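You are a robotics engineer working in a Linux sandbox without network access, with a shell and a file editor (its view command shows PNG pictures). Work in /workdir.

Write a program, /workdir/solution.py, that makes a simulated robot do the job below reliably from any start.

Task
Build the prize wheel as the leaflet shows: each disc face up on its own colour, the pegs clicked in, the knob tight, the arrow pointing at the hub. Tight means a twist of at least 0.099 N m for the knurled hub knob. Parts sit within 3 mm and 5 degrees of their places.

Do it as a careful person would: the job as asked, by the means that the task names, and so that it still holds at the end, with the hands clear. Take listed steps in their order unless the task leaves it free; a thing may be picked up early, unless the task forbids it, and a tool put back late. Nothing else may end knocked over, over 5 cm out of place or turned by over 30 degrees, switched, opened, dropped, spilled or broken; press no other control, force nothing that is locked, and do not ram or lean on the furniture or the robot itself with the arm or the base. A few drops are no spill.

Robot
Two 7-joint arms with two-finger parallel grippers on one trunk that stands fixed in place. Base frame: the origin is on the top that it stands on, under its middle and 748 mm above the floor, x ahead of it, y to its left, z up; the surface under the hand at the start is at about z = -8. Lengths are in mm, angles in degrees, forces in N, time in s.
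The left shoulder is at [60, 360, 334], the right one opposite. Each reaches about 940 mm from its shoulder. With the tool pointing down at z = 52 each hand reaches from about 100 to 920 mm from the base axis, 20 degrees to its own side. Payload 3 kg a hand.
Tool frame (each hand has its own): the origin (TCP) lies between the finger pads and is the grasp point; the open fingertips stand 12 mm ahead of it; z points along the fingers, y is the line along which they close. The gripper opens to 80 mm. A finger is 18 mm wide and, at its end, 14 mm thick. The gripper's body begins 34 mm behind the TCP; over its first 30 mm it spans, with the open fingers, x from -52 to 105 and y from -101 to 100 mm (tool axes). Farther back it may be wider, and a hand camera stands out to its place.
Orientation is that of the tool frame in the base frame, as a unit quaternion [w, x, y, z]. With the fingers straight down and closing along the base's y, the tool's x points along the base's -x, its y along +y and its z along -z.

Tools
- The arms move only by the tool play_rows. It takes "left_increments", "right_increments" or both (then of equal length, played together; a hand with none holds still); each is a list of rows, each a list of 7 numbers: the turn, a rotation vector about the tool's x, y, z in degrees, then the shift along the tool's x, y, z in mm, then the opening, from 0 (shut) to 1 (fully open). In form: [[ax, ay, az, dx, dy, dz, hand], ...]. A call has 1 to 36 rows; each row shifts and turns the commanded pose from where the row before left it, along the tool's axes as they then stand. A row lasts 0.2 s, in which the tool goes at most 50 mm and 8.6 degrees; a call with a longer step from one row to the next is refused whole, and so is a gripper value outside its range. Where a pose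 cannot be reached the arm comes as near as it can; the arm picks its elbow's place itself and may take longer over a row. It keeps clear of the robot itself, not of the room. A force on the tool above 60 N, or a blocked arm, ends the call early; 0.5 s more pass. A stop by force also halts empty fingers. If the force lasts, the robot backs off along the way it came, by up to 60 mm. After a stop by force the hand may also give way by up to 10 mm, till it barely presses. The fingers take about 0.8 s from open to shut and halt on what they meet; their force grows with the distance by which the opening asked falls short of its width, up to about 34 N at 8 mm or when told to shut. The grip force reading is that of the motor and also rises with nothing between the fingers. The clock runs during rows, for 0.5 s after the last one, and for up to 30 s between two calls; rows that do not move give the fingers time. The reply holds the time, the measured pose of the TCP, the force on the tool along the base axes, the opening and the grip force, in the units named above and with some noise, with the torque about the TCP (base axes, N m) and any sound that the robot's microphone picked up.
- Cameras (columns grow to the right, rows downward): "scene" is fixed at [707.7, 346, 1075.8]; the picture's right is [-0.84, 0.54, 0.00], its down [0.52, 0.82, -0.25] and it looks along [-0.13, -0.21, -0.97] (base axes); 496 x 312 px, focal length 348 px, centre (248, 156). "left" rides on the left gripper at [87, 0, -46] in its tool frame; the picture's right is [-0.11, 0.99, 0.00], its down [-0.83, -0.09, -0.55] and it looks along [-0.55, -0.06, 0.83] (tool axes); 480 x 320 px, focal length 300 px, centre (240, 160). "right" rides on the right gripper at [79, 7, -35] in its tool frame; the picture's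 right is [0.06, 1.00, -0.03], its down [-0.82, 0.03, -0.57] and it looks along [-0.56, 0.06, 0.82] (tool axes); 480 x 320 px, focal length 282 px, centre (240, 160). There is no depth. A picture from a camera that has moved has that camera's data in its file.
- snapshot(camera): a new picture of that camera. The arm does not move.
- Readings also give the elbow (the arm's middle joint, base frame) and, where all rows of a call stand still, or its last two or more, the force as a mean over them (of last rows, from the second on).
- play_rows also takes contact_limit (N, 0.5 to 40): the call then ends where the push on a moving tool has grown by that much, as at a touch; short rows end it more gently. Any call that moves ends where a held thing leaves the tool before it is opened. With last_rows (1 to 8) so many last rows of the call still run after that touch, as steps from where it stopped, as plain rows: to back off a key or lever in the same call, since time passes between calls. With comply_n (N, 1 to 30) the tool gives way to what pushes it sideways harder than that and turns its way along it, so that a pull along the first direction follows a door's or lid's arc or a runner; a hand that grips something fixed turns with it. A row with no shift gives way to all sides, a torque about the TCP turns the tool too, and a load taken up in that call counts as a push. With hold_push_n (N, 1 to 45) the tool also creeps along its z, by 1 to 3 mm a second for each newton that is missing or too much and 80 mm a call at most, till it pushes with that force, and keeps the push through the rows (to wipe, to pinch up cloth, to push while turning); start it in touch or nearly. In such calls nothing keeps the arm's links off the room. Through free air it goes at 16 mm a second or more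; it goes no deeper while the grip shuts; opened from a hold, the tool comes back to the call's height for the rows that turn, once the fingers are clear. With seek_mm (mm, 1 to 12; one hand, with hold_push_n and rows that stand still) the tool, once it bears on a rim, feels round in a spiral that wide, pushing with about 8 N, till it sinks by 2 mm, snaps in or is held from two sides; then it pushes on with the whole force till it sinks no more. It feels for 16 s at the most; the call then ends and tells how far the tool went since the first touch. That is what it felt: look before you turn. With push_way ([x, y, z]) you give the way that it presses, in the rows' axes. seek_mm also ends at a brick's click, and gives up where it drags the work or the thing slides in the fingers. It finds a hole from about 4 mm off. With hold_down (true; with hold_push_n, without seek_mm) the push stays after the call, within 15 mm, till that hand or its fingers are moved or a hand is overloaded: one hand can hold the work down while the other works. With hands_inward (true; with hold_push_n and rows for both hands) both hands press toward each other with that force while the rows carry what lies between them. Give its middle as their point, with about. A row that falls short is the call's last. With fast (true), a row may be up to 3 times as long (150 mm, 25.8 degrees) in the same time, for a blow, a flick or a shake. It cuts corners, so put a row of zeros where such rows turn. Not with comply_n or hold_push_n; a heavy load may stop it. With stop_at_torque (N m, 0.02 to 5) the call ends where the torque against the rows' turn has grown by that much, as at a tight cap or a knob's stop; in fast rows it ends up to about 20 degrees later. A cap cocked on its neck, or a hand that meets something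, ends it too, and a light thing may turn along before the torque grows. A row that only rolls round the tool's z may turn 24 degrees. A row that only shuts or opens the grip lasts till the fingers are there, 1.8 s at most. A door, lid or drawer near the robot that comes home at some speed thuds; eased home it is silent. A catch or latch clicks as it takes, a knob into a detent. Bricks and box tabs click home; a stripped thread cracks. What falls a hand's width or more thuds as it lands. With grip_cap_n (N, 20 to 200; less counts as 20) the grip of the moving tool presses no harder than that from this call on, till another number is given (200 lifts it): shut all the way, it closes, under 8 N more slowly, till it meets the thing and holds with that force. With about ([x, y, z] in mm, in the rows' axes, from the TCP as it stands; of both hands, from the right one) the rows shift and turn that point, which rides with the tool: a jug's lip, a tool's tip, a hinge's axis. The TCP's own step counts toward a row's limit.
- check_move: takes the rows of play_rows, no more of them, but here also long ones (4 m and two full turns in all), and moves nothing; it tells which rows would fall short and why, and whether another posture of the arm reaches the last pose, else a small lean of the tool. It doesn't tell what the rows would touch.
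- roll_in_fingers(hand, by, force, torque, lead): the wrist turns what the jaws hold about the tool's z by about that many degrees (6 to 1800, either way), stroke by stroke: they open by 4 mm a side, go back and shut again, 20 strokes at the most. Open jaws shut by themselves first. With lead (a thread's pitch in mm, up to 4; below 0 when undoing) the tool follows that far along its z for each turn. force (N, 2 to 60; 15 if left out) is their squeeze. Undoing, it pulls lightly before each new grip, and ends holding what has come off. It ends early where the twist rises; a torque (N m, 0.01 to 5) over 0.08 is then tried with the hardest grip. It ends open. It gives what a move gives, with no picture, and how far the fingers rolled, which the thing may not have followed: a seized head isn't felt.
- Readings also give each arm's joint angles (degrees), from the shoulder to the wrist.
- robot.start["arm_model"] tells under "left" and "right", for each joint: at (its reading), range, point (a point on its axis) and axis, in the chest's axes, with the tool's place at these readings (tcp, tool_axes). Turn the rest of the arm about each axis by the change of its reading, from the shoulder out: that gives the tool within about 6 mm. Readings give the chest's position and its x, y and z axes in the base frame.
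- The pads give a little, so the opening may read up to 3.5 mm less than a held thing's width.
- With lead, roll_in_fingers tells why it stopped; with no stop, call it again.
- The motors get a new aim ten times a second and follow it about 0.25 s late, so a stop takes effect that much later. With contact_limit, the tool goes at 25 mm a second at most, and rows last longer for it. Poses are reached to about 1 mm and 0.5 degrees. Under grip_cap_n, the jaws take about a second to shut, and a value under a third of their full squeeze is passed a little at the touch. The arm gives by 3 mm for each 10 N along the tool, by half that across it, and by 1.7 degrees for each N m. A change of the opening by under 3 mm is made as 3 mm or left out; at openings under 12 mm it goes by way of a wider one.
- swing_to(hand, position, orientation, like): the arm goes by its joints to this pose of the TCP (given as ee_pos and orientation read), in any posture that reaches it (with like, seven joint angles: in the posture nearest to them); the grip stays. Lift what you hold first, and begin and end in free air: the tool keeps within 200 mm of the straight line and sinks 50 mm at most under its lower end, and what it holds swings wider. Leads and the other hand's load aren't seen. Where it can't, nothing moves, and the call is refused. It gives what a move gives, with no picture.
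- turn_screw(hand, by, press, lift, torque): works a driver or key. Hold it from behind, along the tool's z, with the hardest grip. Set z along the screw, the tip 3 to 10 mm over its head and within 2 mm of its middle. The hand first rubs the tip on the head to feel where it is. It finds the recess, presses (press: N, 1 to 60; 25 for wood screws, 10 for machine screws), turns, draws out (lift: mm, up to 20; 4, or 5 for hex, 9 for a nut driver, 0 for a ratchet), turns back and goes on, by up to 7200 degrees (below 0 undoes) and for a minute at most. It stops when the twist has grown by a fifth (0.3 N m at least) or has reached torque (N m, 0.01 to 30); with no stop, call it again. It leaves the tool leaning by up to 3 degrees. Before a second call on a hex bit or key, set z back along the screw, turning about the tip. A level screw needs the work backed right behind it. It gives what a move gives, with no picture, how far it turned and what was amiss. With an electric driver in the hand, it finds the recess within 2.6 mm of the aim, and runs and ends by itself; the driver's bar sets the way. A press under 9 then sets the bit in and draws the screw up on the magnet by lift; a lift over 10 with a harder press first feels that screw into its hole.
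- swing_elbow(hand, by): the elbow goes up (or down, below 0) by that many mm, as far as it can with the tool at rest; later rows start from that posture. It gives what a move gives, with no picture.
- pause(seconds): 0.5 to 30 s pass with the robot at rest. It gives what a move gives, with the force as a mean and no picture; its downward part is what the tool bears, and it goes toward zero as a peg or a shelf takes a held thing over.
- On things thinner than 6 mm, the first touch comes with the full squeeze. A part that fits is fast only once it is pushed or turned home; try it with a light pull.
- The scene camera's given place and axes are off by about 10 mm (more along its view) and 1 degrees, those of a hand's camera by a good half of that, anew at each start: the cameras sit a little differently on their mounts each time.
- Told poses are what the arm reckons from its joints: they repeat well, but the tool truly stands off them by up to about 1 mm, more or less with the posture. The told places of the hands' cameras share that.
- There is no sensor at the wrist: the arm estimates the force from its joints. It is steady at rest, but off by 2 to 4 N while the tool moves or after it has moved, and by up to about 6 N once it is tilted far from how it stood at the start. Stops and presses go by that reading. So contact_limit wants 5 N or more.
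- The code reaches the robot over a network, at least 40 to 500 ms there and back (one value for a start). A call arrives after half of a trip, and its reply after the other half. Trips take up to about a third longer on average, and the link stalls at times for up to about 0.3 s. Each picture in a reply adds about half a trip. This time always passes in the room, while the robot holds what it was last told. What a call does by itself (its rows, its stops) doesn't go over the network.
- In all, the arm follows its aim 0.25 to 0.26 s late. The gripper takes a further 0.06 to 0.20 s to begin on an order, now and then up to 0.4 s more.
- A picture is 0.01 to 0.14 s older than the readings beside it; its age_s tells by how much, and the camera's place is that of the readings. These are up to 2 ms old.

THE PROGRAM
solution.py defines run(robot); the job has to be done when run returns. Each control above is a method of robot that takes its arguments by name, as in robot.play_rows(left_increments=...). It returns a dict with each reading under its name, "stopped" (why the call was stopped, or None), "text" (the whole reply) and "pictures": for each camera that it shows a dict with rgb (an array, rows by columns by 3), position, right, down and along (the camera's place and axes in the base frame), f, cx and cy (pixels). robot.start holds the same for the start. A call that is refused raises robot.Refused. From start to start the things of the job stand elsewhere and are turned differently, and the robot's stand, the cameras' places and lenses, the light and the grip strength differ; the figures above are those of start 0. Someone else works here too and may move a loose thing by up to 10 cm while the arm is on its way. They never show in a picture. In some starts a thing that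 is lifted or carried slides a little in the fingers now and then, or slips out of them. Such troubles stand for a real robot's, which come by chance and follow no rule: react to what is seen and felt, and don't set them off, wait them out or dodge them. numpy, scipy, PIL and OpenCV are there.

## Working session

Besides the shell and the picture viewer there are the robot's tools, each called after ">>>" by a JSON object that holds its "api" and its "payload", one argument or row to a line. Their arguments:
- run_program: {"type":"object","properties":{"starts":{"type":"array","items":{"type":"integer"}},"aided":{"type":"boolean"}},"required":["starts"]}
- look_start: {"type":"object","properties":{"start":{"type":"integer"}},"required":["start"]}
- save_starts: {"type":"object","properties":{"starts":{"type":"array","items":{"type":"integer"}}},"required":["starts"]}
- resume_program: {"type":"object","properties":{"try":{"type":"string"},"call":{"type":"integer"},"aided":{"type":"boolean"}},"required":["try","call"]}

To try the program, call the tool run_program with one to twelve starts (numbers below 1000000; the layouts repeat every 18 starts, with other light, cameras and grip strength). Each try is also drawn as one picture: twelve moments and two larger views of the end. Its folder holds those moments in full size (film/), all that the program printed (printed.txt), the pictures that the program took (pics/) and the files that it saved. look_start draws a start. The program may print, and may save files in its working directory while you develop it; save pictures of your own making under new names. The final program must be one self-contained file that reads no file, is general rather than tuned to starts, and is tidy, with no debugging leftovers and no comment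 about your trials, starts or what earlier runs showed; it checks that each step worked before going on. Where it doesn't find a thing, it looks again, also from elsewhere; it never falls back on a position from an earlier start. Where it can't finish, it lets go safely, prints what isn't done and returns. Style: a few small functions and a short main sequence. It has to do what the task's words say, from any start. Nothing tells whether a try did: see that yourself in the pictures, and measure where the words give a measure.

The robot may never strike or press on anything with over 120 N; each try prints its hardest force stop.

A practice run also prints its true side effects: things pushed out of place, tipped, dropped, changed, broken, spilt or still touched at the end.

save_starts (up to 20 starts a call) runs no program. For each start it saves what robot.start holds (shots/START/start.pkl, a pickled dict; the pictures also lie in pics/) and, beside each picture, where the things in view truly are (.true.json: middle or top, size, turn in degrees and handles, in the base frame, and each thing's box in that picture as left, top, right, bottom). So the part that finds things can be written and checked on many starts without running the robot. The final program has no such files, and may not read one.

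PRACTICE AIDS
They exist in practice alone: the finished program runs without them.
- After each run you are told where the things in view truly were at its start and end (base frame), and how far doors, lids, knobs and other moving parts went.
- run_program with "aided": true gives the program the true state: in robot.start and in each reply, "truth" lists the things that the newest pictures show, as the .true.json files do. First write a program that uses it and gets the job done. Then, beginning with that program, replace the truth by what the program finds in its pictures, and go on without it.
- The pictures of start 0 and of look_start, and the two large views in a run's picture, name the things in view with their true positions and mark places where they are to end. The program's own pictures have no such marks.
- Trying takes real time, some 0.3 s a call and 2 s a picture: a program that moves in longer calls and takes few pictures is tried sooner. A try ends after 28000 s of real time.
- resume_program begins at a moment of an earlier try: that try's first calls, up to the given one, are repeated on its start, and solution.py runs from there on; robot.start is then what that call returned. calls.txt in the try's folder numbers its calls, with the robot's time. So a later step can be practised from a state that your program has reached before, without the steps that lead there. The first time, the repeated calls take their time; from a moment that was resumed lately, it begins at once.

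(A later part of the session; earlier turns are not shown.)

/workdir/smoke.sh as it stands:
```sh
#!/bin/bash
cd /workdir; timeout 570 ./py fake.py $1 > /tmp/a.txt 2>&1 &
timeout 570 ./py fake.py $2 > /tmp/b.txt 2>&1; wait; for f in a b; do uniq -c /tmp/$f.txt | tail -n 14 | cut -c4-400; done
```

```bash
cd /workdir && cat src/h_steps.py; cat build.py
```

```text
# ---------------------------------------------------------------- getting to know the bench

def best(found, part):
    expect(found and found[0][0] > part.sure, f"the {part.name} is not to be seen")
    return found[0][1]


def circle_wheel(bench, hand, target):
    ways = (300, 35, -70), (165, 25, -10), (215, 10, 60), (205, 42, 140)
    return [bench.look(hand, target, distance, slant, yaw - 40 * (hand is bench.left)) for distance, slant, yaw in ways]


def measure_wheel(bench):
    """The wheel tells the kit's size, the table's height and how the right camera sits."""
    hand = bench.right
    view = bench.look(hand, (500, -240, 0), 400, 0)
    places = [place for xy in itertools.product((430, 530), (-300, -200))
              for place in along_sight(view, np.r_[xy, 5.], range(-48, 49, 16))]
    wheel = best(hunt(resting(WHEEL, 1, places), [view], 70, 5, (9, 9, 9, 0, 0, 3)), WHEEL)
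    views = [view] + circle_wheel(bench, hand, (*wheel.place[:2], 25))
    wheel = calibrate(wheel, views, 20, 5)
    bench.size, bench.table = wheel.size, wheel.place[2] - 20.2 * wheel.size
    bench.loose.append(wheel)
    views += bench.scan(FRONT_RIGHT, (BEARING, KNOB, POST))
    guesses = [Thing(BOARD, shift(wheel.place[:2], bench.table) @ turn(Z * yaw) @ shift(45 * bench.size * X), bench.size)
               for yaw in range(-25, 26)]
    bench.find_board("right board", views, guesses, 4)


def find_stand(bench, hand):
    """Find the stand, its spindle and its socket for the post."""
    view = bench.look(hand, (500, 60, bench.table), 400, 0)
    stand = best(hunt(resting(STAND, bench.size, [(480, 60, bench.table)]), [view], 180, 5, (5, 5, 0, 0, 0, 3)), STAND)
    corners = [fit(stand.fitting(MORTISE, pose @ shift(CORNER, 0) @ turn(225 * Z)), [view], (1, 1, 0)) for pose in spun(90)]
    index = np.argmax([certainty(corner, [view]) for corner in corners])
    stand.pose = stand.pose @ spun(90)[index]
    bench.fixed.update(stand=stand, spindle=stand.fitting(SPINDLE, np.eye(4)), mortise=corners[index])


def stand_from_afar(bench):
    """Where the fixed camera sees the stand's middle, if it does."""
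    picture = bench.robot.snapshot(camera="scene")["pictures"]["scene"]
    view = View(picture, camera_pose(picture), Lens(), [])
    found = hunt(bench.fixed["stand"].twisted(range(-45, 45, 3)), [view], 160, 5, (5, 5, 0, 0, 0, 3))
    return found[0][1].place[:2] if found and found[0][0] > .6 * STAND.sure else np.full(2, np.nan)


def view_fixture(bench, hand, name):
    """Look closely at the spindle or the post's socket; gives it and the views."""
    for _ in range(2):
        if name in bench.fixed:
            views = bench.look_round(hand, bench.fixed[name].at([0, 0, 35]), 200)
            for _, guess in search([bench.fixed[name]], views, 30, 1.5)[:1]:
                seen = fit(guess, views, FLAT if guess.part is MORTISE else FLAT[:2])
                if support(seen, views) > seen.part.sure:
                    return seen, views
        find_stand(bench, hand)
    raise Mishap(f"the {name} is not to be seen")


def survey_left(bench):
    """Learn how the left camera sits, and find what lies on its side."""
    wheel = bench.fixed["wheel"]
    views = circle_wheel(bench, bench.left, wheel.at([0, 0, 10]))
    bench.fixed["wheel"] = wheel = calibrate(wheel, views, 0, 0)
    bench.hues = field_hues(wheel, views)
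    views = bench.scan(BACK_LEFT, (DISC, ARROW)) + bench.scan(FRONT_LEFT[::-1], (DISC, ARROW, PEG))
    board = Thing(BOARD, shift(540, 350, bench.table), bench.size)
    board.load = tuple(board.fitting(HOLDER, shift(x, y, 12)) for x in (65, 115) for y in (-90, -40, 10))
    bench.find_board("left board", views, board.twisted(range(-24, 25, 2)), 120)


def view_wheel(bench, hand):
    """Find the mounted wheel anew, as it turns freely; gives the views."""
    wheel = bench.fixed["wheel"]
    views = [bench.look(hand, wheel.at([0, 0, 5]), 260, 24, yaw) for yaw in (-60, 60)]
    for reach in 6, 110:
        for _, guess in search(wheel.twisted(range(-30, 30, 3)), views, reach, 3)[:1]:
            seen = fit(guess, views, FLAT)
            if support(seen, views) > WHEEL.sure:
                bench.move_stand(seen.place[:2])
                yaws = range(-40, 41, 2)
                scores = [support(stand, views, blur=2) for stand in bench.fixed["stand"].twisted(yaws)]
                bench.move_stand(seen.place[:2], yaws[np.argmax(scores)])
                bench.fixed["wheel"] = seen
                return views
    raise Mishap("the wheel is not to be seen on its stand")


def take_stock(bench, hand):
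    """Note how the wheel is turned and what sits on it; gives the views."""
    views = view_wheel(bench, hand)
    wheel = bench.fixed["wheel"]
    hues = field_hues(wheel, views)
    wheel.pose = wheel.pose @ spun(60)[np.argmin([np.nansum(abs(wrapped(np.roll(hues, -k) - bench.hues))) for k in range(6)])]
    bench.filled[DISC] = [k for k in bench.filled[DISC] if hand.held or emblem(wheel.fitting(DISC, SEATS[DISC][k]), views) > EMBLEM]
    bench.filled[PEG] = [k for k in bench.filled[PEG] if not mouth_shade(wheel.fitting(PEG, SEATS[PEG][k]), views) < DARK]
    wheel.load = wheel.fitting(KNOB, KNOB_SEAT), *(wheel.fitting(part, SEATS[part][k]) for part in SEATS for k in bench.filled[part])
    return views


# ---------------------------------------------------------------- the leaflet's steps

def bearing_is_on(bench):
    if not bench.things():
        measure_wheel(bench)
    spindle, views = view_fixture(bench, bench.right, "spindle")
    bench.move_stand(spindle.place[:2])
    bench.scene_error = stand_from_afar(bench) - spindle.place[:2]
    return sits(spindle.fitting(BEARING, shift(0, 0, 1.2)), views)


def mount_bearing(bench):
    """The bearing slides the last bit by itself, as the spindle would meet the palm."""
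    hand = take(bench, BEARING)
    tip = hover(bench, hand, bench.fixed["spindle"], [shift(0, 0, 57) @ pose for pose in spun(15)], 25)
    seat(hand, raised(tip, -40), 40, 12)


def wheel_is_on(bench):
    if "wheel" in bench.fixed:
        view_wheel(bench, bench.right)
        survey_left(bench)
    return "wheel" in bench.fixed


def mount_wheel(bench):
    """The wheel blocks the hand's camera, so the fixed one has to tell whether the stand was moved meanwhile."""
    hand, spindle = take(bench, WHEEL), bench.fixed["spindle"]
    goal = hover(bench, hand, spindle, [shift(0, 0, 21.3) @ pose for pose in spun(15)], 65)
    seen = stand_from_afar(bench) - bench.scene_error
    if np.linalg.norm(seen - spindle.place[:2]) > 5:
        bench.move_stand(seen)
        raise Mishap("the stand is no longer where it was")
    wheel = hand.held.after(goal)
    seat(hand, goal, 45 * bench.size, 15)
    bench.fixed["wheel"] = wheel


def knob_is_tight(bench):
    views = view_wheel(bench, bench.right)
    wheel = bench.fixed["wheel"]
    knobs = [wheel.fitting(KNOB, raised(KNOB_SEAT, height)) for height in (0, 4, 8)]
    wheel.load = knobs[:1] if support(best_fit(knobs, views, (1, 1, 1)), views) > .7 * KNOB.sure else []
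    return bench.tight and wheel.load


def screw_knob(bench):
    """A knob that already sits on the spindle is turned on from there; one that doesn't catch the thread is taken off again."""
    hand, wheel = bench.right, bench.fixed["wheel"]
    if wheel.load and not holder(bench):
        grips, hand.opening = [wheel.frame(raised(KNOB_SEAT @ grip, 6)) for grip in KNOB.grips], 45
        grip = grips[bench.choose(hand, grips)]
        bench.travel(hand, raised(grip, 30))
        lower(hand, raised(grip, 6), 6)
    else:
        hand = take(bench, KNOB)
        lower(hand, hover(bench, hand, wheel, [KNOB_SEAT @ pose for pose in spun(15)], 25), 10)
    hand.held, stop = None, None
    for _ in range(3):
        stop = stop or hand.call("roll_in_fingers", hand=hand.side, by=1800, lead=1.25, torque=.16)["stopped"]
    bench.tight = "twist" in (stop or "")
    if not stop:
        hand.call("roll_in_fingers", hand=hand.side, by=-720, lead=-1.25)
        if hand.width < KNOB.width * bench.size + 3:
            hand.grip(Thing(KNOB, hand.pose @ inverse(KNOB.grips[0]), bench.size))
            raise Slip("the knob does not catch the thread")
    let_go(hand)
    expect(bench.tight, "the knob does not get tight")


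def discs_are_in(bench):
    take_stock(bench, bench.left)
    return not bench.empty(DISC)


def field_for(bench, disc, empty):
    """The field of the disc's colour; the other discs help to tell near colours apart."""
    others = sorted((thing for thing in bench.loose if thing.part is DISC), key=lambda thing: -thing.score)
    misfit = np.array([wrapped(thing.hue - bench.hues[empty]) ** 2 for thing in [disc, *others][:len(empty)]])
    misfit[1:] = np.fmin(misfit[1:], 200)
    return empty[linear_sum_assignment(misfit)[1][0]]


def place_disc(bench):
    """A disc that stops high is taken again a quarter turn round, which centres it over its ring."""
    empty = bench.empty(DISC)
    hand = take(bench, DISC, len(empty))
    field = field_for(bench, hand.held, empty)
    for play in 1, 1.5, 2:
        goal = hover(bench, hand, bench.fixed["wheel"], [SEATS[DISC][field] @ pose for pose in spun(15)], 25)
        disc, height = hand.held.after(goal), lower(hand, goal, 4)
        let_go(hand)
        if height < play:
            return bench.filled[DISC].append(field)
        grips = [disc.frame(grip) for grip in from_above(17.5) if abs(disc.frame(grip)[:3, 1] @ goal[:3, 1]) < .55]
        grasp(hand, disc, grips[bench.choose(hand, grips)], 18)
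    raise Mishap("the disc does not sink into its ring")


def press_head(bench, peg, seated):
    """Click in with the shut fingers a peg that only went part of the way; gives whether it is home."""
    hand, poses = bench.busy, [peg.frame(pose) for pose in from_above(17 + FINGERTIP, 180)]
    hand.opening = 0
    goal = poses[bench.choose(hand, poses)]
    bench.travel(hand, raised(goal, 25))
    lower(hand, goal, 2)
    home = hand.click() or hand.pose[2, 3] - FINGERTIP < seated.at(17 * Z)[2] + 1
    hand.move(raised(hand.pose, 30))
    return home


def pegs_are_in(bench):
    """A peg that stands in a socket without having clicked is pressed home, or else taken out again."""
    views = take_stock(bench, bench.busy)
    for socket in bench.empty(PEG):
        seated = bench.fixed["wheel"].fitting(PEG, SEATS[PEG][socket])
        if mouth_shade(seated, views) > LIGHT and not holder(bench):
            closer = bench.look_round(bench.busy, seated.place)
            peg = bench.level_or_leaning(fit(seated.after(shift(4 * Z)), closer, (1, 1, 3)), closer)
            if certainty(peg, closer) < PEG.sure or not has_its_colour(peg, closer):
                continue
            if (peg.tilt < 12 or bench.troubles) and press_head(bench, peg, seated):
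                bench.filled[PEG].append(socket)
                return pegs_are_in(bench)
            pick(bench, peg, closer)
    return not bench.empty(PEG)


def place_peg(bench):
    hand, wheel = take(bench, PEG), bench.fixed["wheel"]
    socket = min(bench.empty(PEG), key=lambda k: wheel.frame(SEATS[PEG][k])[1, 3])
    for offset in (0, 0), (1.7, 0), (-1.7, 0), (0, 1.4), (0, -1.4), (3, 0), (-3, 0):
        goal = hover(bench, hand, wheel, [SEATS[PEG][socket] @ pose for pose in spun(180)], 24) @ shift(offset, 0)
        touch = lower(hand, goal, 10)
        if hand.click():
            bench.filled[PEG].append(socket)
        if socket in bench.filled[PEG] or hand.short_of(goal) < touch - 3.2:
            return let_go(hand, 40)
        lift(hand)
    raise Mishap("the peg does not go into its socket")


def post_stands(bench):
    view_wheel(bench, bench.right)
    mortise, views = view_fixture(bench, bench.right, "mortise")
    bench.fixed["mortise"] = mortise
    mortise.pose = shift(mortise.place) @ turn(Z * bearing_of(bench.fixed["wheel"].place - mortise.place))
    post = mortise.fitting(POST, POST_SEAT)
    bench.fixed.pop("post", None)
    if sits(post, views):
        bench.fixed["post"] = post
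    return "post" in bench.fixed


def set_post(bench):
    hand = take(bench, POST)
    seat(hand, hover(bench, hand, bench.fixed["mortise"], [POST_SEAT @ pose for pose in spun(90)], 45), 12, 5)
    bench.fixed["post"] = bench.fixed["mortise"].fitting(POST, POST_SEAT)


def arrow_points(bench):
    """Whether the arrow sits on the post and points at the hub; one that sits amiss is taken off again."""
    post = bench.fixed["post"]
    aim = post.fitting(ARROW, ARROW_SEAT)
    views = bench.look_round(bench.left, aim.place)
    arrow = best_fit(aim.twisted(range(-10, 11, 5)), views, (2, 2, 3, 2, 2, 6))
    if holder(bench) or certainty(arrow, views) < ARROW.sure:
        bench.fixed["post"] = fit(post, views, (1, 1))
        expect(sits(post, views) or post_stands(bench), "the post no longer stands")
        return False
    if abs(bearing_of(arrow.local(bench.fixed["wheel"].place))) < 3.5 and abs(arrow.place[2] - aim.place[2]) < 2.8:
        bench.fixed["arrow"] = arrow
        return True
    pick(bench, arrow, views)
    return False


def fit_arrow(bench):
    post = bench.fixed["post"]
    hand = take(bench, ARROW, aim=post.frame(ARROW_SEAT))
    seat(hand, hover(bench, hand, post, [ARROW_SEAT], 40), 14, 5)


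STEPS = [(BEARING, bearing_is_on, mount_bearing), (WHEEL, wheel_is_on, mount_wheel), (KNOB, knob_is_tight, screw_knob),
         (DISC, discs_are_in, place_disc), (PEG, pegs_are_in, place_peg), (DISC, discs_are_in, place_disc),
         (POST, post_stands, set_post), (ARROW, arrow_points, fit_arrow), (DISC, discs_are_in, place_disc), (PEG, pegs_are_in, place_peg)]


def recover(bench, take_anew):
    """Draw back after a mishap, and remember what not to try again and where to look for the part."""
    bench.failed += bench.chosen
    with contextlib.suppress(Mishap):
        bench.busy.move(bench.busy.pose @ shift(-30 * Z))
        if take_anew and holder(bench):
            lay_down(bench, holder(bench))
    if not holder(bench):
        bench.troubles.append(bench.busy.pose[:2, 3])
        bench.doubt = bench.troubles[-1] if bench.doubt is None else bench.doubt


def carry_out(bench, part, is_done, work):
    mishaps = 0
    for _ in range(25):
        bench.chosen = []
        try:
            if is_done(bench):
                bench.loose = [thing for thing in bench.loose if thing.part is not part]
                return True
            work(bench)
            bench.failed, bench.troubles, mishaps = [], [], 0
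        except Mishap as mishap:
            print("Mishap:", mishap)
            mishaps += 1
            recover(bench, isinstance(mishap, Slip) or mishaps % 2 == 0 and part is not WHEEL)
            if mishaps > 7:
                break
    return False


def withdraw(bench, hand):
    with contextlib.suppress(Mishap):
        if hand.held:
            lay_down(bench, hand)
        bench.park(hand)


def run(robot):
    bench, steps = Bench(robot), list(STEPS)
    try:
        while steps and carry_out(bench, *steps[0]):
            steps.pop(0)
    finally:
        if steps:
            print("Not done:", ", ".join(dict.fromkeys(part.name for part, _, _ in steps)))
        for hand in bench.hands:
            withdraw(bench, hand)
import glob,sys,pickle
src=''.join(open(f).read() for f in sorted(glob.glob('src/*.py')))
a=dict(x.split('=') for x in sys.argv[1:])
if 'final' not in a:
    st=pickle.load(open(a['resume'],'rb')) if 'resume' in a else None
    if st: st['plain'].pop('troubles',0)
    src+=open('dev.py').read()+f"\nnan=np.nan\nRESUME={st!r}\nSKIP=[{a.get('skip','')}]\nLIMIT={a.get('limit',2500)}\n"+(open('ex/arm.py').read() if st else '')
    if 'extra' in a: src+='\n'+open(a['extra']).read()
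open('solution.py','w').write(src); compile(src,'s','exec'); print(len(src.splitlines()),'lines')
```

```bash
cd /workdir && ./smoke.sh "9 flip=1" "10 slip=post,peg,knob"
```

```text
   1 end 752.4000000000293 calls 580 pics 149 MB 263
   1 cpu 120 [('wh', 0, 0, 20), ('be', 0, 0, 1), ('kn', 0, 0, 47), ('po', -57, 117, 0), ('di', 20, 57, 20), ('di', -59, -11, 20), ('di', -20, -57, 20), ('di', -39, 45, 20), ('di', 39, -46, 20), ('di', 59, 11, 20), ('pe', 83, -29, 36), ('pe', 16, -86, 36), ('pe', -84, 29, 36), ('pe', -67, -58, 36), ('pe', 66, 57, 36), ('pe', -17, 86, 36), ('ar', -57, 117, 57)]
   1 peak MB 263
   1 Mishap: the knob slipped out of the fingers
   1 Mishap: the peg slipped out of the fingers
   1 Mishap: the post slipped out of the fingers
   1 end 871.6000000000487 calls 669 pics 172 MB 256
   1 cpu 167 [('wh', 0, 0, 20), ('be', 0, 0, 1), ('kn', -1, 0, 64), ('po', -93, 93, 0), ('di', -43, -43, 20), ('di', 58, -16, 20), ('di', 43, 43, 20), ('di', 16, -58, 20), ('di', -16, 58, 20), ('di', -58, 16, 20), ('pe', -23, -85, 36), ('pe', 22, 85, 36), ('pe', -86, -23, 36), ('pe', 62, -62, 36), ('pe', 85, 23, 36), ('pe', -63, 62, 36), ('ar', -93, 93, 57)]
   1 peak MB 256
```

```bash
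cd /workdir && python3 build.py limit=2600 && cat dev.py | head -80; df -h /workdir | tail -1
```

```text
1774 lines


# ================================================================ DEV ONLY
import pickle, sys, time, base64, zlib, traceback
np.set_printoptions(suppress=True, precision=1, linewidth=200)
PARTS = {p.name: p for p in list(globals().values()) if isinstance(p, Part)}
D = dict(n=0, calls=0, t=0, log=[], truth=[], bench=None, events=[])
def pack(t): return t and (t.part.name, t.pose.tolist(), float(t.size), [pack(x) for x in t.load], float(t.hue), float(t.score))
def unpack(t): return t and Thing(PARTS[t[0]], np.array(t[1]), t[2], tuple(unpack(x) for x in t[3]), t[4], t[5])
def state(b):
    plain = {k: (v.tolist() if isinstance(v, (np.ndarray, np.generic)) else v) for k, v in vars(b).items() if k not in ('robot', 'hands', 'left', 'right', 'fixed', 'loose', 'filled', 'busy', 'chosen', 'failed', 'missed', 'troubles')}
    return dict(plain=plain, fixed={k: pack(v) for k, v in b.fixed.items()}, loose=[pack(t) for t in b.loose], filled={p.name: v for p, v in b.filled.items()},
                busy=b.busy.side, hands=[(float(h.opening), pack(h.held), h.lens.error.tolist(), h.mount.tolist(), h.pose.tolist(), h.angles.tolist(), h.width) for h in b.hands], step=D.get('step'), call=D['calls'])
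def restore(b, s):
    for k, v in s['plain'].items(): setattr(b, k.replace('twisted', 'tight'), np.array(v) if isinstance(v, list) else v)
    b.fixed = {k: unpack(v) for k, v in s['fixed'].items()}; b.loose = [unpack(t) for t in s['loose']]
    b.filled = {PARTS[k]: v for k, v in s['filled'].items()}; b.busy = getattr(b, s['busy'])
    for h, x in zip(b.hands, s['hands']): h.opening, h.held, h.lens.error, h.mount = x[0], unpack(x[1]), np.array(x[2]), np.array(x[3]); h.first_width = x[6]
def log(*a):
    with open('log.txt', 'a') as f: print(f"{D['calls']:4d} {D['t']:6.1f}", *a, file=f)
def stack():
    return [f.name for f in traceback.extract_stack() if f.name in NAMES]
NAMES = {k for k, v in list(globals().items()) + list(vars(Bench).items()) + list(vars(Hand).items()) if callable(v)} - {'run', 'carry_out', 'call', 'play', 'snap', 'stack', 'log'}
TRUE = {'bearing': ('bearing', 6), 'knob': ('knob', 8.5), 'post': ('pointer post', 37), 'peg': ('peg', 0), 'disc': ('disc', 7.5), 'wheel': ('six', 10), 'arrow': ('arrow', 6), 'stand': ('stand', 19.5), 'spindle': ('stand', 19.5)}
def vs(t):
    if t is None: return 'None'
    out = f'{t.part.name} {t.place} tilt {t.tilt:.0f}'
    if t.part.name in TRUE:
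        n, z = TRUE[t.part.name]; c = t.at([9.5 * (n == 'arrow'), 0, z])
        T = [x for x in D['truth'] if n in x['name']]
        if T:
            x = min(T, key=lambda x: np.linalg.norm(c - x['centre'])); out += f" ERR {c - x['centre']} true tilt {x['tilt']} {x['name'][:6]}"
    return out
class Spy:
    def __init__(s, robot): s.robot, s.start, s.Refused = robot, robot.start, robot.Refused
    def __getattr__(s, name):
        def f(**k):
            D['calls'] += 1
            r = getattr(s.robot, name)(**k)
            if name == 'snapshot':
                D['truth'] = r.get('truth') or []; b = D['bench']; p = r['pictures'][k['camera']]; tag = '.'.join(stack())
                D['n'] += 1
                pickle.dump(dict(picture={k: v for k, v in p.items() if k != 'rgb'}, side=k['camera'], truth=D['truth'], state=state(b), tag=tag), open(f"v{D['n']:03d}.pkl", 'wb'))
                cv2.imwrite(f"v{D['n']:03d}.png", p['rgb'][..., ::-1]); log('PIC', D['n'], k['camera'], tag)
                return r
            D['t'] = r.get('time', D['t']); side = k.get('hand') or ('left' if 'left_increments' in k else 'right')
            extra = {a: v for a, v in r.items() if not a.startswith(('left', 'right', 'stopped in', 'stops so', 'chest', 'text', 'time', 'truth', 'pictures')) and v}
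            log('  ', side[0], '.'.join(stack()[-2:]), len(k.get(side + '_increments', '')), r[side + '_ee_pos'], 'F', r[side + '_ft_force'], 'w', r[side + '_gripper_width'], 'q', np.round(r[side + '_joint angles']).astype(int)[[2, 3, 4, 5, 6]], {a[:8]: str(v).split('hand): ')[-1][:70].replace('the force on the tool changed by as much as was asked; the commanded p', 'TOUCH') for a, v in extra.items()} or '')
            return r
        return f
def watch(owner, name, show):
    old = owner[name] if isinstance(owner, dict) else getattr(owner, name)
    def wrapper(*a, **k):
        r = old(*a, **k)
        try: log(name.upper(), show(r, *a, **k))
        except Exception as e: log(name.upper(), 'LOGFAIL', repr(e))
        return r
    owner.__setitem__(name, wrapper) if isinstance(owner, dict) else setattr(owner, name, wrapper)
G = globals()
watch(Bench, 'inspect', lambda r, b, g, v: f'guess {g.place} {g.score:.2f} -> {vs(r)} ' + (f'c {certainty(r, v):.2f}' if r else ''))
watch(Bench, 'scan', lambda r, b, s, parts, *a: ''.join(f'\n        {t.score:.2f} hue {t.hue:.0f} {vs(t)}' for t in b.loose if t.part in parts and t.score > t.part.sure))
watch(Bench, 'travel', lambda r, b, h, g, **k: f'miss {difference(h.pose, g):.1f}')
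watch(G, 'best_grip', lambda r, b, h, t, a=0: f'{r[0][:3, 3]} x {r[0][:3, 0]} open {r[1]:.0f} crowd {b.crowding(h, *r):.1f} z {r[0][:3, 2]}')
watch(G, 'pick', lambda r, b, *a: f'held {b.busy.held.place} {turn_of(b.busy.held.pose)}')
watch(G, 'hover', lambda r, b, h, *a, **k: f'goal {r[:3, 3]} x {r[:3, 0]} crowd {b.crowding(h, r, h.span):.1f} held {h.held.place} {vs(h.held.after(h.pose))}')
watch(G, 'lower', lambda r, h, g, e: f'{r:.1f} off {(h.pose - g)[:2, 3]}')
watch(G, 'measure_wheel', lambda r, b: f"size {b.size:.3f} table {b.table:.1f} {b.right.lens.error[:3, 3]} {vs(b.loose[0])}")
watch(G, 'view_fixture', lambda r, b, h, n: vs(r[0]) + str([(x['size'], x['foot_top_z']) for x in D['truth'] if 'stand' in x['name']]))
watch(G, 'view_wheel', lambda r, b, h: vs(b.fixed['wheel']) + f" yaw {bearing_of(b.fixed['wheel'].pose[:2, 0]):.1f} sup {support(b.fixed['wheel'], r):.2f}")
watch(G, 'take_stock', lambda r, b, h: {p.name: v for p, v in b.filled.items()})
_init, _carry, _run, _print = Bench.__init__, carry_out, run, print
def print(*a, **k):
    if 'file' not in k: log('PRINT', *a)
    _print(*a, **k)
def init(b, robot):
    _init(b, robot); D['bench'] = b
    if RESUME: restore(b, RESUME)
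Bench.__init__ = init
def carry_out(b, part, is_done, work):
    D['step'] = D.get('step', -1) + 1
/dev/vda        252G  9.9G   72G  13% /
```

>>> {"api": "run_program", "payload": {
  "starts": [87,88,89,90,91,92,93,94],
  "aided": true
}}

```text
start 87: the program ran to its end; ended at 1512 s after 738 calls; force stops 0; side effects: none; picture: runs/039_start87/film.png
truly, at the start (base frame, mm): prize wheel stand middle [479.0, 70.0, 35.0], turned 83.0 degrees; nylon bearing middle [645.0, -116.0, 16.0], turned 87.0 degrees; six-colour prize wheel middle [460.0, -197.0, 28.0], turned -31.0 degrees; red prize disc middle [405.0, 410.0, 17.0], turned 9.0 degrees; yellow prize disc middle [489.0, 241.0, 17.0], turned -76.0 degrees; green prize disc middle [394.0, 334.0, 17.0], turned -151.0 degrees; blue prize disc middle [514.0, 321.0, 17.0], turned 112.0 degrees; purple prize disc middle [515.0, 448.0, 17.0], turned -33.0 degrees; pointer post middle [622.0, -280.0, 47.0], turned 19.0 degrees; arrow pointer middle [618.0, 539.0, 4.0], turned -119.0 degrees; rim peg middle [538.0, 246.0, 16.0], turned -176.0 degrees; rim peg middle [654.0, 282.0, 16.0], turned 124.0 degrees; rim peg middle [587.0, 357.0, 27.0], turned -35.0 degrees; rim peg middle [667.0, 194.0, 4.0], turned 175.0 degrees; rim peg middle [694.0, 312.0, 16.0], turned -46.0 degrees; rim peg middle [646.0, 332.0, 16.0], turned 39.0 degrees
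truly, at the end (base frame, mm): prize wheel stand middle [479.0, 70.0, 35.0], turned 83.0 degrees; six-colour prize wheel middle [479.0, 70.0, 47.0], turned 56.0 degrees; red prize disc middle [515.0, 123.0, 44.0], turned 35.0 degrees; yellow prize disc middle [451.0, 127.0, 44.0], turned 86.0 degrees; green prize disc middle [415.0, 74.0, 44.0], turned 54.0 degrees; orange prize disc middle [444.0, 17.0, 44.0], turned 29.0 degrees; blue prize disc middle [507.0, 12.0, 44.0], turned 140.0 degrees; purple prize disc middle [543.0, 65.0, 44.0], turned -84.0 degrees; pointer post middle [394.0, 179.0, 54.0], turned 38.0 degrees; arrow pointer middle [400.0, 172.0, 83.0], turned 127.0 degrees; rim peg middle [401.0, 122.0, 55.0], turned -140.0 degrees; rim peg middle [557.0, 17.0, 55.0], turned -138.0 degrees; rim peg middle [473.0, -24.0, 55.0], turned 51.0 degrees; rim peg middle [486.0, 163.0, 55.0], turned 176.0 degrees; rim peg middle [564.0, 111.0, 55.0], turned 134.0 degrees; rim peg middle [395.0, 28.0, 55.0], turned 130.0 degrees
Mishap: the disc is no longer where it was
end 1512.2 calls 738 pics 162 MB 257

start 88: the program ran to its end; ended at 1383 s after 719 calls; force stops 0; side effects: none; picture: runs/039_start88/film.png
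truly, at the start (base frame, mm): prize wheel stand middle [486.0, 58.0, 33.0], turned 100.0 degrees; nylon bearing middle [651.0, -159.0, 13.0], turned 12.0 degrees; six-colour prize wheel middle [500.0, -235.0, 25.0], turned -36.0 degrees; red prize disc middle [426.0, 430.0, 15.0], turned 29.0 degrees; yellow prize disc middle [476.0, 328.0, 15.0], turned 49.0 degrees; green prize disc middle [390.0, 247.0, 15.0], turned -94.0 degrees; orange prize disc middle [273.0, 434.0, 2.0], turned -78.0 degrees; blue prize disc middle [349.0, 397.0, 15.0], turned 94.0 degrees; purple prize disc middle [462.0, 247.0, 15.0], turned 82.0 degrees; pointer post middle [672.0, -312.0, 45.0], turned 144.0 degrees; arrow pointer middle [501.0, 570.0, 1.0], turned 3.0 degrees; rim peg middle [526.0, 240.0, 13.0], turned 124.0 degrees; rim peg middle [612.0, 306.0, 13.0], turned -132.0 degrees; rim peg middle [559.0, 419.0, 13.0], turned 89.0 degrees; rim peg middle [628.0, 233.0, 0.0], turned -101.0 degrees; rim peg middle [650.0, 347.0, 13.0], turned 86.0 degrees
truly, at the end (base frame, mm): prize wheel stand middle [485.0, 57.0, 33.0], turned 98.0 degrees; six-colour prize wheel middle [485.0, 57.0, 45.0], turned 28.0 degrees; red prize disc middle [543.0, 89.0, 43.0], turned 27.0 degrees; yellow prize disc middle [487.0, 123.0, 43.0], turned 93.0 degrees; green prize disc middle [429.0, 92.0, 43.0], turned 85.0 degrees; orange prize disc middle [427.0, 26.0, 43.0], turned 147.0 degrees; blue prize disc middle [483.0, -9.0, 43.0], turned 46.0 degrees; purple prize disc middle [541.0, 23.0, 43.0], turned 65.0 degrees; pointer post middle [369.0, 143.0, 52.0], turned 143.0 degrees; arrow pointer middle [377.0, 137.0, 83.0], turned 144.0 degrees; rim peg middle [536.0, 140.0,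 54.0], turned -77.0 degrees; rim peg middle [583.0, 55.0, 54.0], turned -75.0 degrees; rim peg middle [532.0, -28.0, 54.0], turned -166.0 degrees; rim peg middle [388.0, 60.0, 54.0], turned -166.0 degrees; rim peg middle [434.0, -26.0, 55.0], turned 166.0 degrees; rim peg middle [439.0, 143.0, 54.0], turned -135.0 degrees
Mishap: the peg is no longer where it was
end 1382.4 calls 719 pics 163 MB 254

start 89: the program ran to its end; ended at 1586 s after 832 calls; force stops 0; side effects: none; picture: runs/039_start89/film.png
truly, at the start (base frame, mm): prize wheel stand middle [492.0, 57.0, 37.0], turned -93.0 degrees; nylon bearing middle [663.0, -116.0, 18.0], turned -73.0 degrees; six-colour prize wheel middle [467.0, -217.0, 29.0], turned -14.0 degrees; red prize disc middle [425.0, 341.0, 19.0], turned -29.0 degrees; yellow prize disc middle [506.0, 396.0, 19.0], turned 6.0 degrees; green prize disc middle [384.0, 280.0, 7.0], turned 105.0 degrees; orange prize disc middle [420.0, 475.0, 7.0], turned -32.0 degrees; blue prize disc middle [482.0, 249.0, 19.0], turned 158.0 degrees; purple prize disc middle [550.0, 353.0, 19.0], turned 6.0 degrees; pointer post middle [613.0, -274.0, 48.0], turned -140.0 degrees; arrow pointer middle [650.0, 435.0, 18.0], turned 38.0 degrees; rim peg middle [667.0, 255.0, 18.0], turned 44.0 degrees; rim peg middle [633.0, 291.0, 18.0], turned 117.0 degrees; rim peg middle [621.0, 369.0, 28.0], turned 40.0 degrees; rim peg middle [677.0, 156.0, 6.0], turned 104.0 degrees; rim peg middle [703.0, 293.0, 18.0], turned 154.0 degrees
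truly, at the end (base frame, mm): prize wheel stand middle [492.0, 54.0, 37.0], turned -96.0 degrees; six-colour prize wheel middle [493.0, 54.0, 48.0], turned -127.0 degrees; red prize disc middle [454.0, 5.0, 46.0], turned -128.0 degrees; yellow prize disc middle [517.0, -3.0, 46.0], turned 30.0 degrees; green prize disc middle [555.0, 46.0, 46.0], turned 69.0 degrees; orange prize disc middle [531.0, 104.0, 46.0], turned 21.0 degrees; blue prize disc middle [468.0, 112.0, 46.0], turned 178.0 degrees; purple prize disc middle [431.0, 62.0, 46.0], turned 14.0 degrees; pointer post middle [579.0, -51.0, 55.0], turned -50.0 degrees; arrow pointer middle [573.0, -43.0, 83.0], turned -50.0 degrees; rim peg middle [481.0, -37.0, 56.0], turned -175.0 degrees; rim peg middle [578.0, 90.0, 56.0], turned 81.0 degrees; rim peg middle [566.0, -2.0, 56.0], turned 2.0 degrees; rim peg middle [419.0, 110.0, 56.0], turned -126.0 degrees; rim peg middle [504.0, 146.0, 56.0], turned -173.0 degrees; rim peg middle [407.0, 19.0, 56.0], turned 98.0 degrees
Mishap: the wheel slipped out of the fingers
Mishap: the disc is no longer where it was
end 1585.5 calls 832 pics 205 MB 260

start 90: the program ran to its end; ended at 1295 s after 689 calls; force stops 0; side effects: none; picture: runs/039_start90/film.png
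truly, at the start (base frame, mm): prize wheel stand middle [511.0, 15.0, 30.0], turned 95.0 degrees; nylon bearing middle [642.0, -191.0, 11.0], turned 160.0 degrees; six-colour prize wheel middle [468.0, -267.0, 23.0], turned -127.0 degrees; red prize disc middle [514.0, 431.0, 12.0], turned 16.0 degrees; yellow prize disc middle [407.0, 376.0, 12.0], turned 110.0 degrees; green prize disc middle [480.0, 348.0, 12.0], turned 98.0 degrees; orange prize disc middle [368.0, 284.0, 12.0], turned 136.0 degrees; blue prize disc middle [426.0, 438.0, 12.0], turned 64.0 degrees; purple prize disc middle [430.0, 264.0, 12.0], turned -127.0 degrees; pointer post middle [631.0, -354.0, 42.0], turned -149.0 degrees; arrow pointer middle [589.0, 513.0, -2.0], turned 98.0 degrees; rim peg middle [582.0, 156.0, -2.0], turned -62.0 degrees; rim peg middle [571.0, 255.0, 22.0], turned 24.0 degrees; rim peg middle [592.0, 339.0, 22.0], turned 128.0 degrees; rim peg middle [695.0, 117.0, -2.0], turned -157.0 degrees; rim peg middle [657.0, 218.0, 10.0], turned 156.0 degrees
truly, at the end (base frame, mm): prize wheel stand middle [511.0, 14.0, 30.0], turned 95.0 degrees; six-colour prize wheel middle [511.0, 14.0, 42.0], turned -38.0 degrees; red prize disc middle [562.0, -26.0, 39.0], turned -7.0 degrees; yellow prize disc middle [571.0, 38.0, 39.0], turned 117.0 degrees; green prize disc middle [520.0, 78.0, 39.0], turned 136.0 degrees; orange prize disc middle [460.0, 54.0, 39.0], turned -83.0 degrees; blue prize disc middle [451.0, -10.0, 39.0], turned -124.0 degrees; purple prize disc middle [502.0, -50.0, 39.0], turned 164.0 degrees; pointer post middle [403.0, 105.0, 49.0], turned -130.0 degrees; arrow pointer middle [410.0, 99.0, 79.0], turned 141.0 degrees; rim peg middle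 [547.0, -74.0, 51.0], turned 156.0 degrees; rim peg middle [452.0, -61.0, 51.0], turned -106.0 degrees; rim peg middle [417.0, 28.0, 50.0], turned 122.0 degrees; rim peg middle [570.0, 89.0, 50.0], turned 143.0 degrees; rim peg middle [476.0, 103.0, 50.0], turned -174.0 degrees; rim peg middle [606.0, 1.0, 50.0], turned 66.0 degrees
end 1295.0 calls 689 pics 153 MB 252

start 91: the program ran to its end; ended at 1392 s after 744 calls; force stops 0; side effects: none; picture: runs/039_start91/film.png
truly, at the start (base frame, mm): prize wheel stand middle [484.0, 28.0, 31.0], turned 85.0 degrees; nylon bearing middle [636.0, -234.0, 12.0], turned 112.0 degrees; six-colour prize wheel middle [467.0, -273.0, 24.0], turned 39.0 degrees; red prize disc middle [379.0, 351.0, 8.0], turned -119.0 degrees; yellow prize disc middle [510.0, 326.0, 13.0], turned -144.0 degrees; green prize disc middle [411.0, 271.0, 13.0], turned -175.0 degrees; orange prize disc middle [373.0, 459.0, 1.0], turned 58.0 degrees; blue prize disc middle [507.0, 442.0, 13.0], turned -6.0 degrees; purple prize disc middle [486.0, 250.0, 13.0], turned 25.0 degrees; pointer post middle [598.0, -398.0, 43.0], turned -158.0 degrees; arrow pointer middle [616.0, 503.0, 0.0], turned -155.0 degrees; rim peg middle [563.0, 177.0, 0.0], turned 12.0 degrees; rim peg middle [570.0, 260.0, 12.0], turned -143.0 degrees; rim peg middle [620.0, 383.0, 12.0], turned 180.0 degrees; rim peg middle [628.0, 163.0, 0.0], turned -174.0 degrees; rim peg middle [695.0, 242.0, 12.0], turned 32.0 degrees
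truly, at the end (base frame, mm): prize wheel stand middle [483.0, 27.0, 31.0], turned 84.0 degrees; six-colour prize wheel middle [483.0, 27.0, 43.0], turned 101.0 degrees; red prize disc middle [471.0, 89.0, 40.0], turned -64.0 degrees; yellow prize disc middle [423.0, 48.0, 40.0], turned -87.0 degrees; green prize disc middle [435.0, -15.0, 40.0], turned 166.0 degrees; orange prize disc middle [495.0, -36.0, 40.0], turned 22.0 degrees; blue prize disc middle [544.0, 6.0, 40.0], turned -11.0 degrees; purple prize disc middle [531.0, 68.0, 40.0], turned 21.0 degrees; pointer post middle [395.0, 134.0, 50.0], turned -140.0 degrees; arrow pointer middle [401.0, 127.0, 79.0], turned 130.0 degrees; rim peg middle [575.0, 44.0, 51.0], turned 101.0 degrees; rim peg middle [422.0, 98.0, 51.0], turned -158.0 degrees; rim peg middle [452.0, -62.0, 51.0], turned 147.0 degrees; rim peg middle [390.0, 9.0, 51.0], turned 118.0 degrees; rim peg middle [514.0, 115.0, 51.0], turned 177.0 degrees; rim peg middle [544.0, -45.0, 51.0], turned 33.0 degrees
end 1391.4 calls 744 pics 154 MB 270

start 92: the program ran to its end; ended at 1325 s after 685 calls; force stops 0; side effects: none; picture: runs/039_start92/film.png
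truly, at the start (base frame, mm): prize wheel stand middle [533.0, 2.0, 31.0], turned 97.0 degrees; nylon bearing middle [657.0, -224.0, 12.0], turned -118.0 degrees; six-colour prize wheel middle [514.0, -281.0, 23.0], turned 115.0 degrees; red prize disc middle [351.0, 353.0, 1.0], turned 68.0 degrees; yellow prize disc middle [520.0, 224.0, 13.0], turned 90.0 degrees; green prize disc middle [413.0, 192.0, 13.0], turned -165.0 degrees; orange prize disc middle [355.0, 428.0, 1.0], turned -140.0 degrees; blue prize disc middle [491.0, 304.0, 13.0], turned 126.0 degrees; purple prize disc middle [541.0, 416.0, 13.0], turned 144.0 degrees; pointer post middle [655.0, -391.0, 42.0], turned 1.0 degrees; arrow pointer middle [664.0, 393.0, 12.0], turned -28.0 degrees; rim peg middle [581.0, 220.0, 12.0], turned 170.0 degrees; rim peg middle [639.0, 284.0, 12.0], turned 125.0 degrees; rim peg middle [624.0, 310.0, 24.0], turned 90.0 degrees; rim peg middle [685.0, 229.0, 12.0], turned 47.0 degrees; rim peg middle [681.0, 272.0, 22.0], turned -175.0 degrees
truly, at the end (base frame, mm): prize wheel stand middle [534.0, 1.0, 31.0], turned 97.0 degrees; six-colour prize wheel middle [534.0, 1.0, 42.0], turned -144.0 degrees; red prize disc middle [482.0, -37.0, 40.0], turned -136.0 degrees; yellow prize disc middle [541.0, -62.0, 40.0], turned -9.0 degrees; green prize disc middle [592.0, -24.0, 40.0], turned -158.0 degrees; orange prize disc middle [585.0, 39.0, 40.0], turned -118.0 degrees; blue prize disc middle [527.0, 64.0, 40.0], turned 102.0 degrees; purple prize disc middle [476.0, 26.0, 40.0], turned -105.0 degrees; pointer post middle [427.0, 86.0, 49.0], turned 52.0 degrees; arrow pointer middle [434.0, 81.0, 78.0], turned 142.0 degrees; rim peg middle [478.0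, 76.0, 50.0], turned -129.0 degrees; rim peg middle [589.0, -73.0, 50.0], turned -152.0 degrees; rim peg middle [497.0, -84.0, 50.0], turned 157.0 degrees; rim peg middle [442.0, -9.0, 50.0], turned 110.0 degrees; rim peg middle [626.0, 12.0, 50.0], turned -169.0 degrees; rim peg middle [571.0, 86.0, 50.0], turned 140.0 degrees
end 1325.2 calls 685 pics 153 MB 256

start 93: the program ran to its end; ended at 1367 s after 759 calls; force stops 0; side effects: none; picture: runs/039_start93/film.png
truly, at the start (base frame, mm): prize wheel stand middle [500.0, 110.0, 31.0], turned 77.0 degrees; nylon bearing middle [671.0, -122.0, 2.0], turned 36.0 degrees; six-colour prize wheel middle [451.0, -210.0, 24.0], turned 2.0 degrees; red prize disc middle [342.0, 401.0, 3.0], turned 144.0 degrees; yellow prize disc middle [563.0, 450.0, 15.0], turned 156.0 degrees; green prize disc middle [412.0, 312.0, 15.0], turned 33.0 degrees; orange prize disc middle [328.0, 488.0, 3.0], turned -111.0 degrees; blue prize disc middle [519.0, 504.0, 15.0], turned 3.0 degrees; purple prize disc middle [486.0, 296.0, 15.0], turned 7.0 degrees; pointer post middle [606.0, -282.0, 42.0], turned 9.0 degrees; arrow pointer middle [690.0, 432.0, 13.0], turned 27.0 degrees; rim peg middle [584.0, 232.0, 2.0], turned 85.0 degrees; rim peg middle [586.0, 350.0, 23.0], turned 2.0 degrees; rim peg middle [617.0, 404.0, 13.0], turned 57.0 degrees; rim peg middle [607.0, 256.0, 2.0], turned -116.0 degrees; rim peg middle [664.0, 304.0, 13.0], turned 97.0 degrees
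truly, at the end (base frame, mm): prize wheel stand middle [501.0, 110.0, 31.0], turned 77.0 degrees; six-colour prize wheel middle [501.0, 110.0, 42.0], turned 78.0 degrees; red prize disc middle [513.0, 168.0, 40.0], turned 178.0 degrees; yellow prize disc middle [457.0, 150.0, 40.0], turned 99.0 degrees; green prize disc middle [444.0, 91.0, 40.0], turned -144.0 degrees; orange prize disc middle [489.0, 51.0, 40.0], turned 176.0 degrees; blue prize disc middle [545.0, 70.0, 40.0], turned -50.0 degrees; purple prize disc middle [558.0, 128.0, 40.0], turned -34.0 degrees; pointer post middle [432.0, 220.0, 49.0], turned 32.0 degrees; arrow pointer middle [437.0, 212.0, 76.0], turned 121.0 degrees; rim peg middle [415.0, 128.0, 50.0], turned 92.0 degrees; rim peg middle [528.0, 26.0, 50.0], turned -70.0 degrees; rim peg middle [587.0, 91.0, 50.0], turned -112.0 degrees; rim peg middle [474.0, 193.0, 50.0], turned 4.0 degrees; rim peg middle [442.0, 44.0, 50.0], turned 153.0 degrees; rim peg middle [560.0, 175.0, 50.0], turned 123.0 degrees
Mishap: the knob slipped out of the fingers
Mishap: the peg slipped out of the fingers
end 1367.4 calls 759 pics 168 MB 273

start 94: the program ran to its end; ended at 1754 s after 952 calls; force stops 1, the hardest at 65 N; side effects: none; picture: runs/039_start94/film.png
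truly, at the start (base frame, mm): prize wheel stand middle [498.0, 38.0, 33.0], turned 79.0 degrees; nylon bearing middle [661.0, -171.0, 13.0], turned 28.0 degrees; six-colour prize wheel middle [469.0, -257.0, 26.0], turned -49.0 degrees; red prize disc middle [338.0, 359.0, 2.0], turned 19.0 degrees; yellow prize disc middle [468.0, 446.0, 15.0], turned 68.0 degrees; green prize disc middle [479.0, 245.0, 15.0], turned 25.0 degrees; orange prize disc middle [335.0, 442.0, 2.0], turned -119.0 degrees; blue prize disc middle [403.0, 294.0, 15.0], turned 72.0 degrees; purple prize disc middle [521.0, 352.0, 15.0], turned -121.0 degrees; pointer post middle [635.0, -344.0, 45.0], turned 85.0 degrees; arrow pointer middle [553.0, 492.0, 1.0], turned 178.0 degrees; rim peg middle [573.0, 256.0, 13.0], turned 67.0 degrees; rim peg middle [618.0, 294.0, 13.0], turned 58.0 degrees; rim peg middle [597.0, 386.0, 13.0], turned 66.0 degrees; rim peg middle [682.0, 242.0, 13.0], turned -126.0 degrees; rim peg middle [695.0, 331.0, 13.0], turned 81.0 degrees
truly, at the end (base frame, mm): prize wheel stand middle [497.0, 34.0, 33.0], turned 78.0 degrees; six-colour prize wheel middle [497.0, 34.0, 45.0], turned 35.0 degrees; red prize disc middle [551.0, 72.0, 43.0], turned 54.0 degrees; yellow prize disc middle [491.0, 100.0, 43.0], turned 29.0 degrees; green prize disc middle [437.0, 63.0, 43.0], turned 134.0 degrees; orange prize disc middle [442.0, -3.0, 43.0], turned 140.0 degrees; blue prize disc middle [501.0, -31.0, 43.0], turned 60.0 degrees; purple prize disc middle [556.0, 6.0, 43.0], turned -115.0 degrees; pointer post middle [418.0, 155.0, 52.0], turned 123.0 degrees; arrow pointer middle [553.0, 492.0, 1.0], turned 178.0 degrees; rim peg middle [552.0, -46.0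, 54.0], turned -159.0 degrees; rim peg middle [594.0, 42.0, 54.0], turned 81.0 degrees; rim peg middle [400.0, 27.0, 54.0], turned 80.0 degrees; rim peg middle [538.0, 122.0, 54.0], turned 140.0 degrees; rim peg middle [455.0, -54.0, 54.0], turned 169.0 degrees; rim peg middle [441.0, 114.0, 54.0], turned -164.0 degrees
Mishap: the fingers met something beside the arrow
Mishap: the fingers met something beside the arrow
Mishap: the fingers met something beside the arrow
Mishap: the fingers met something beside the arrow
Mishap: the fingers met something beside the arrow
Mishap: the fingers met something beside the arrow
Mishap: the fingers met something beside the arrow
Mishap: the fingers met something beside the arrow
Not done: arrow, disc, peg
end 1753.9 calls 952 pics 256 MB 256
```

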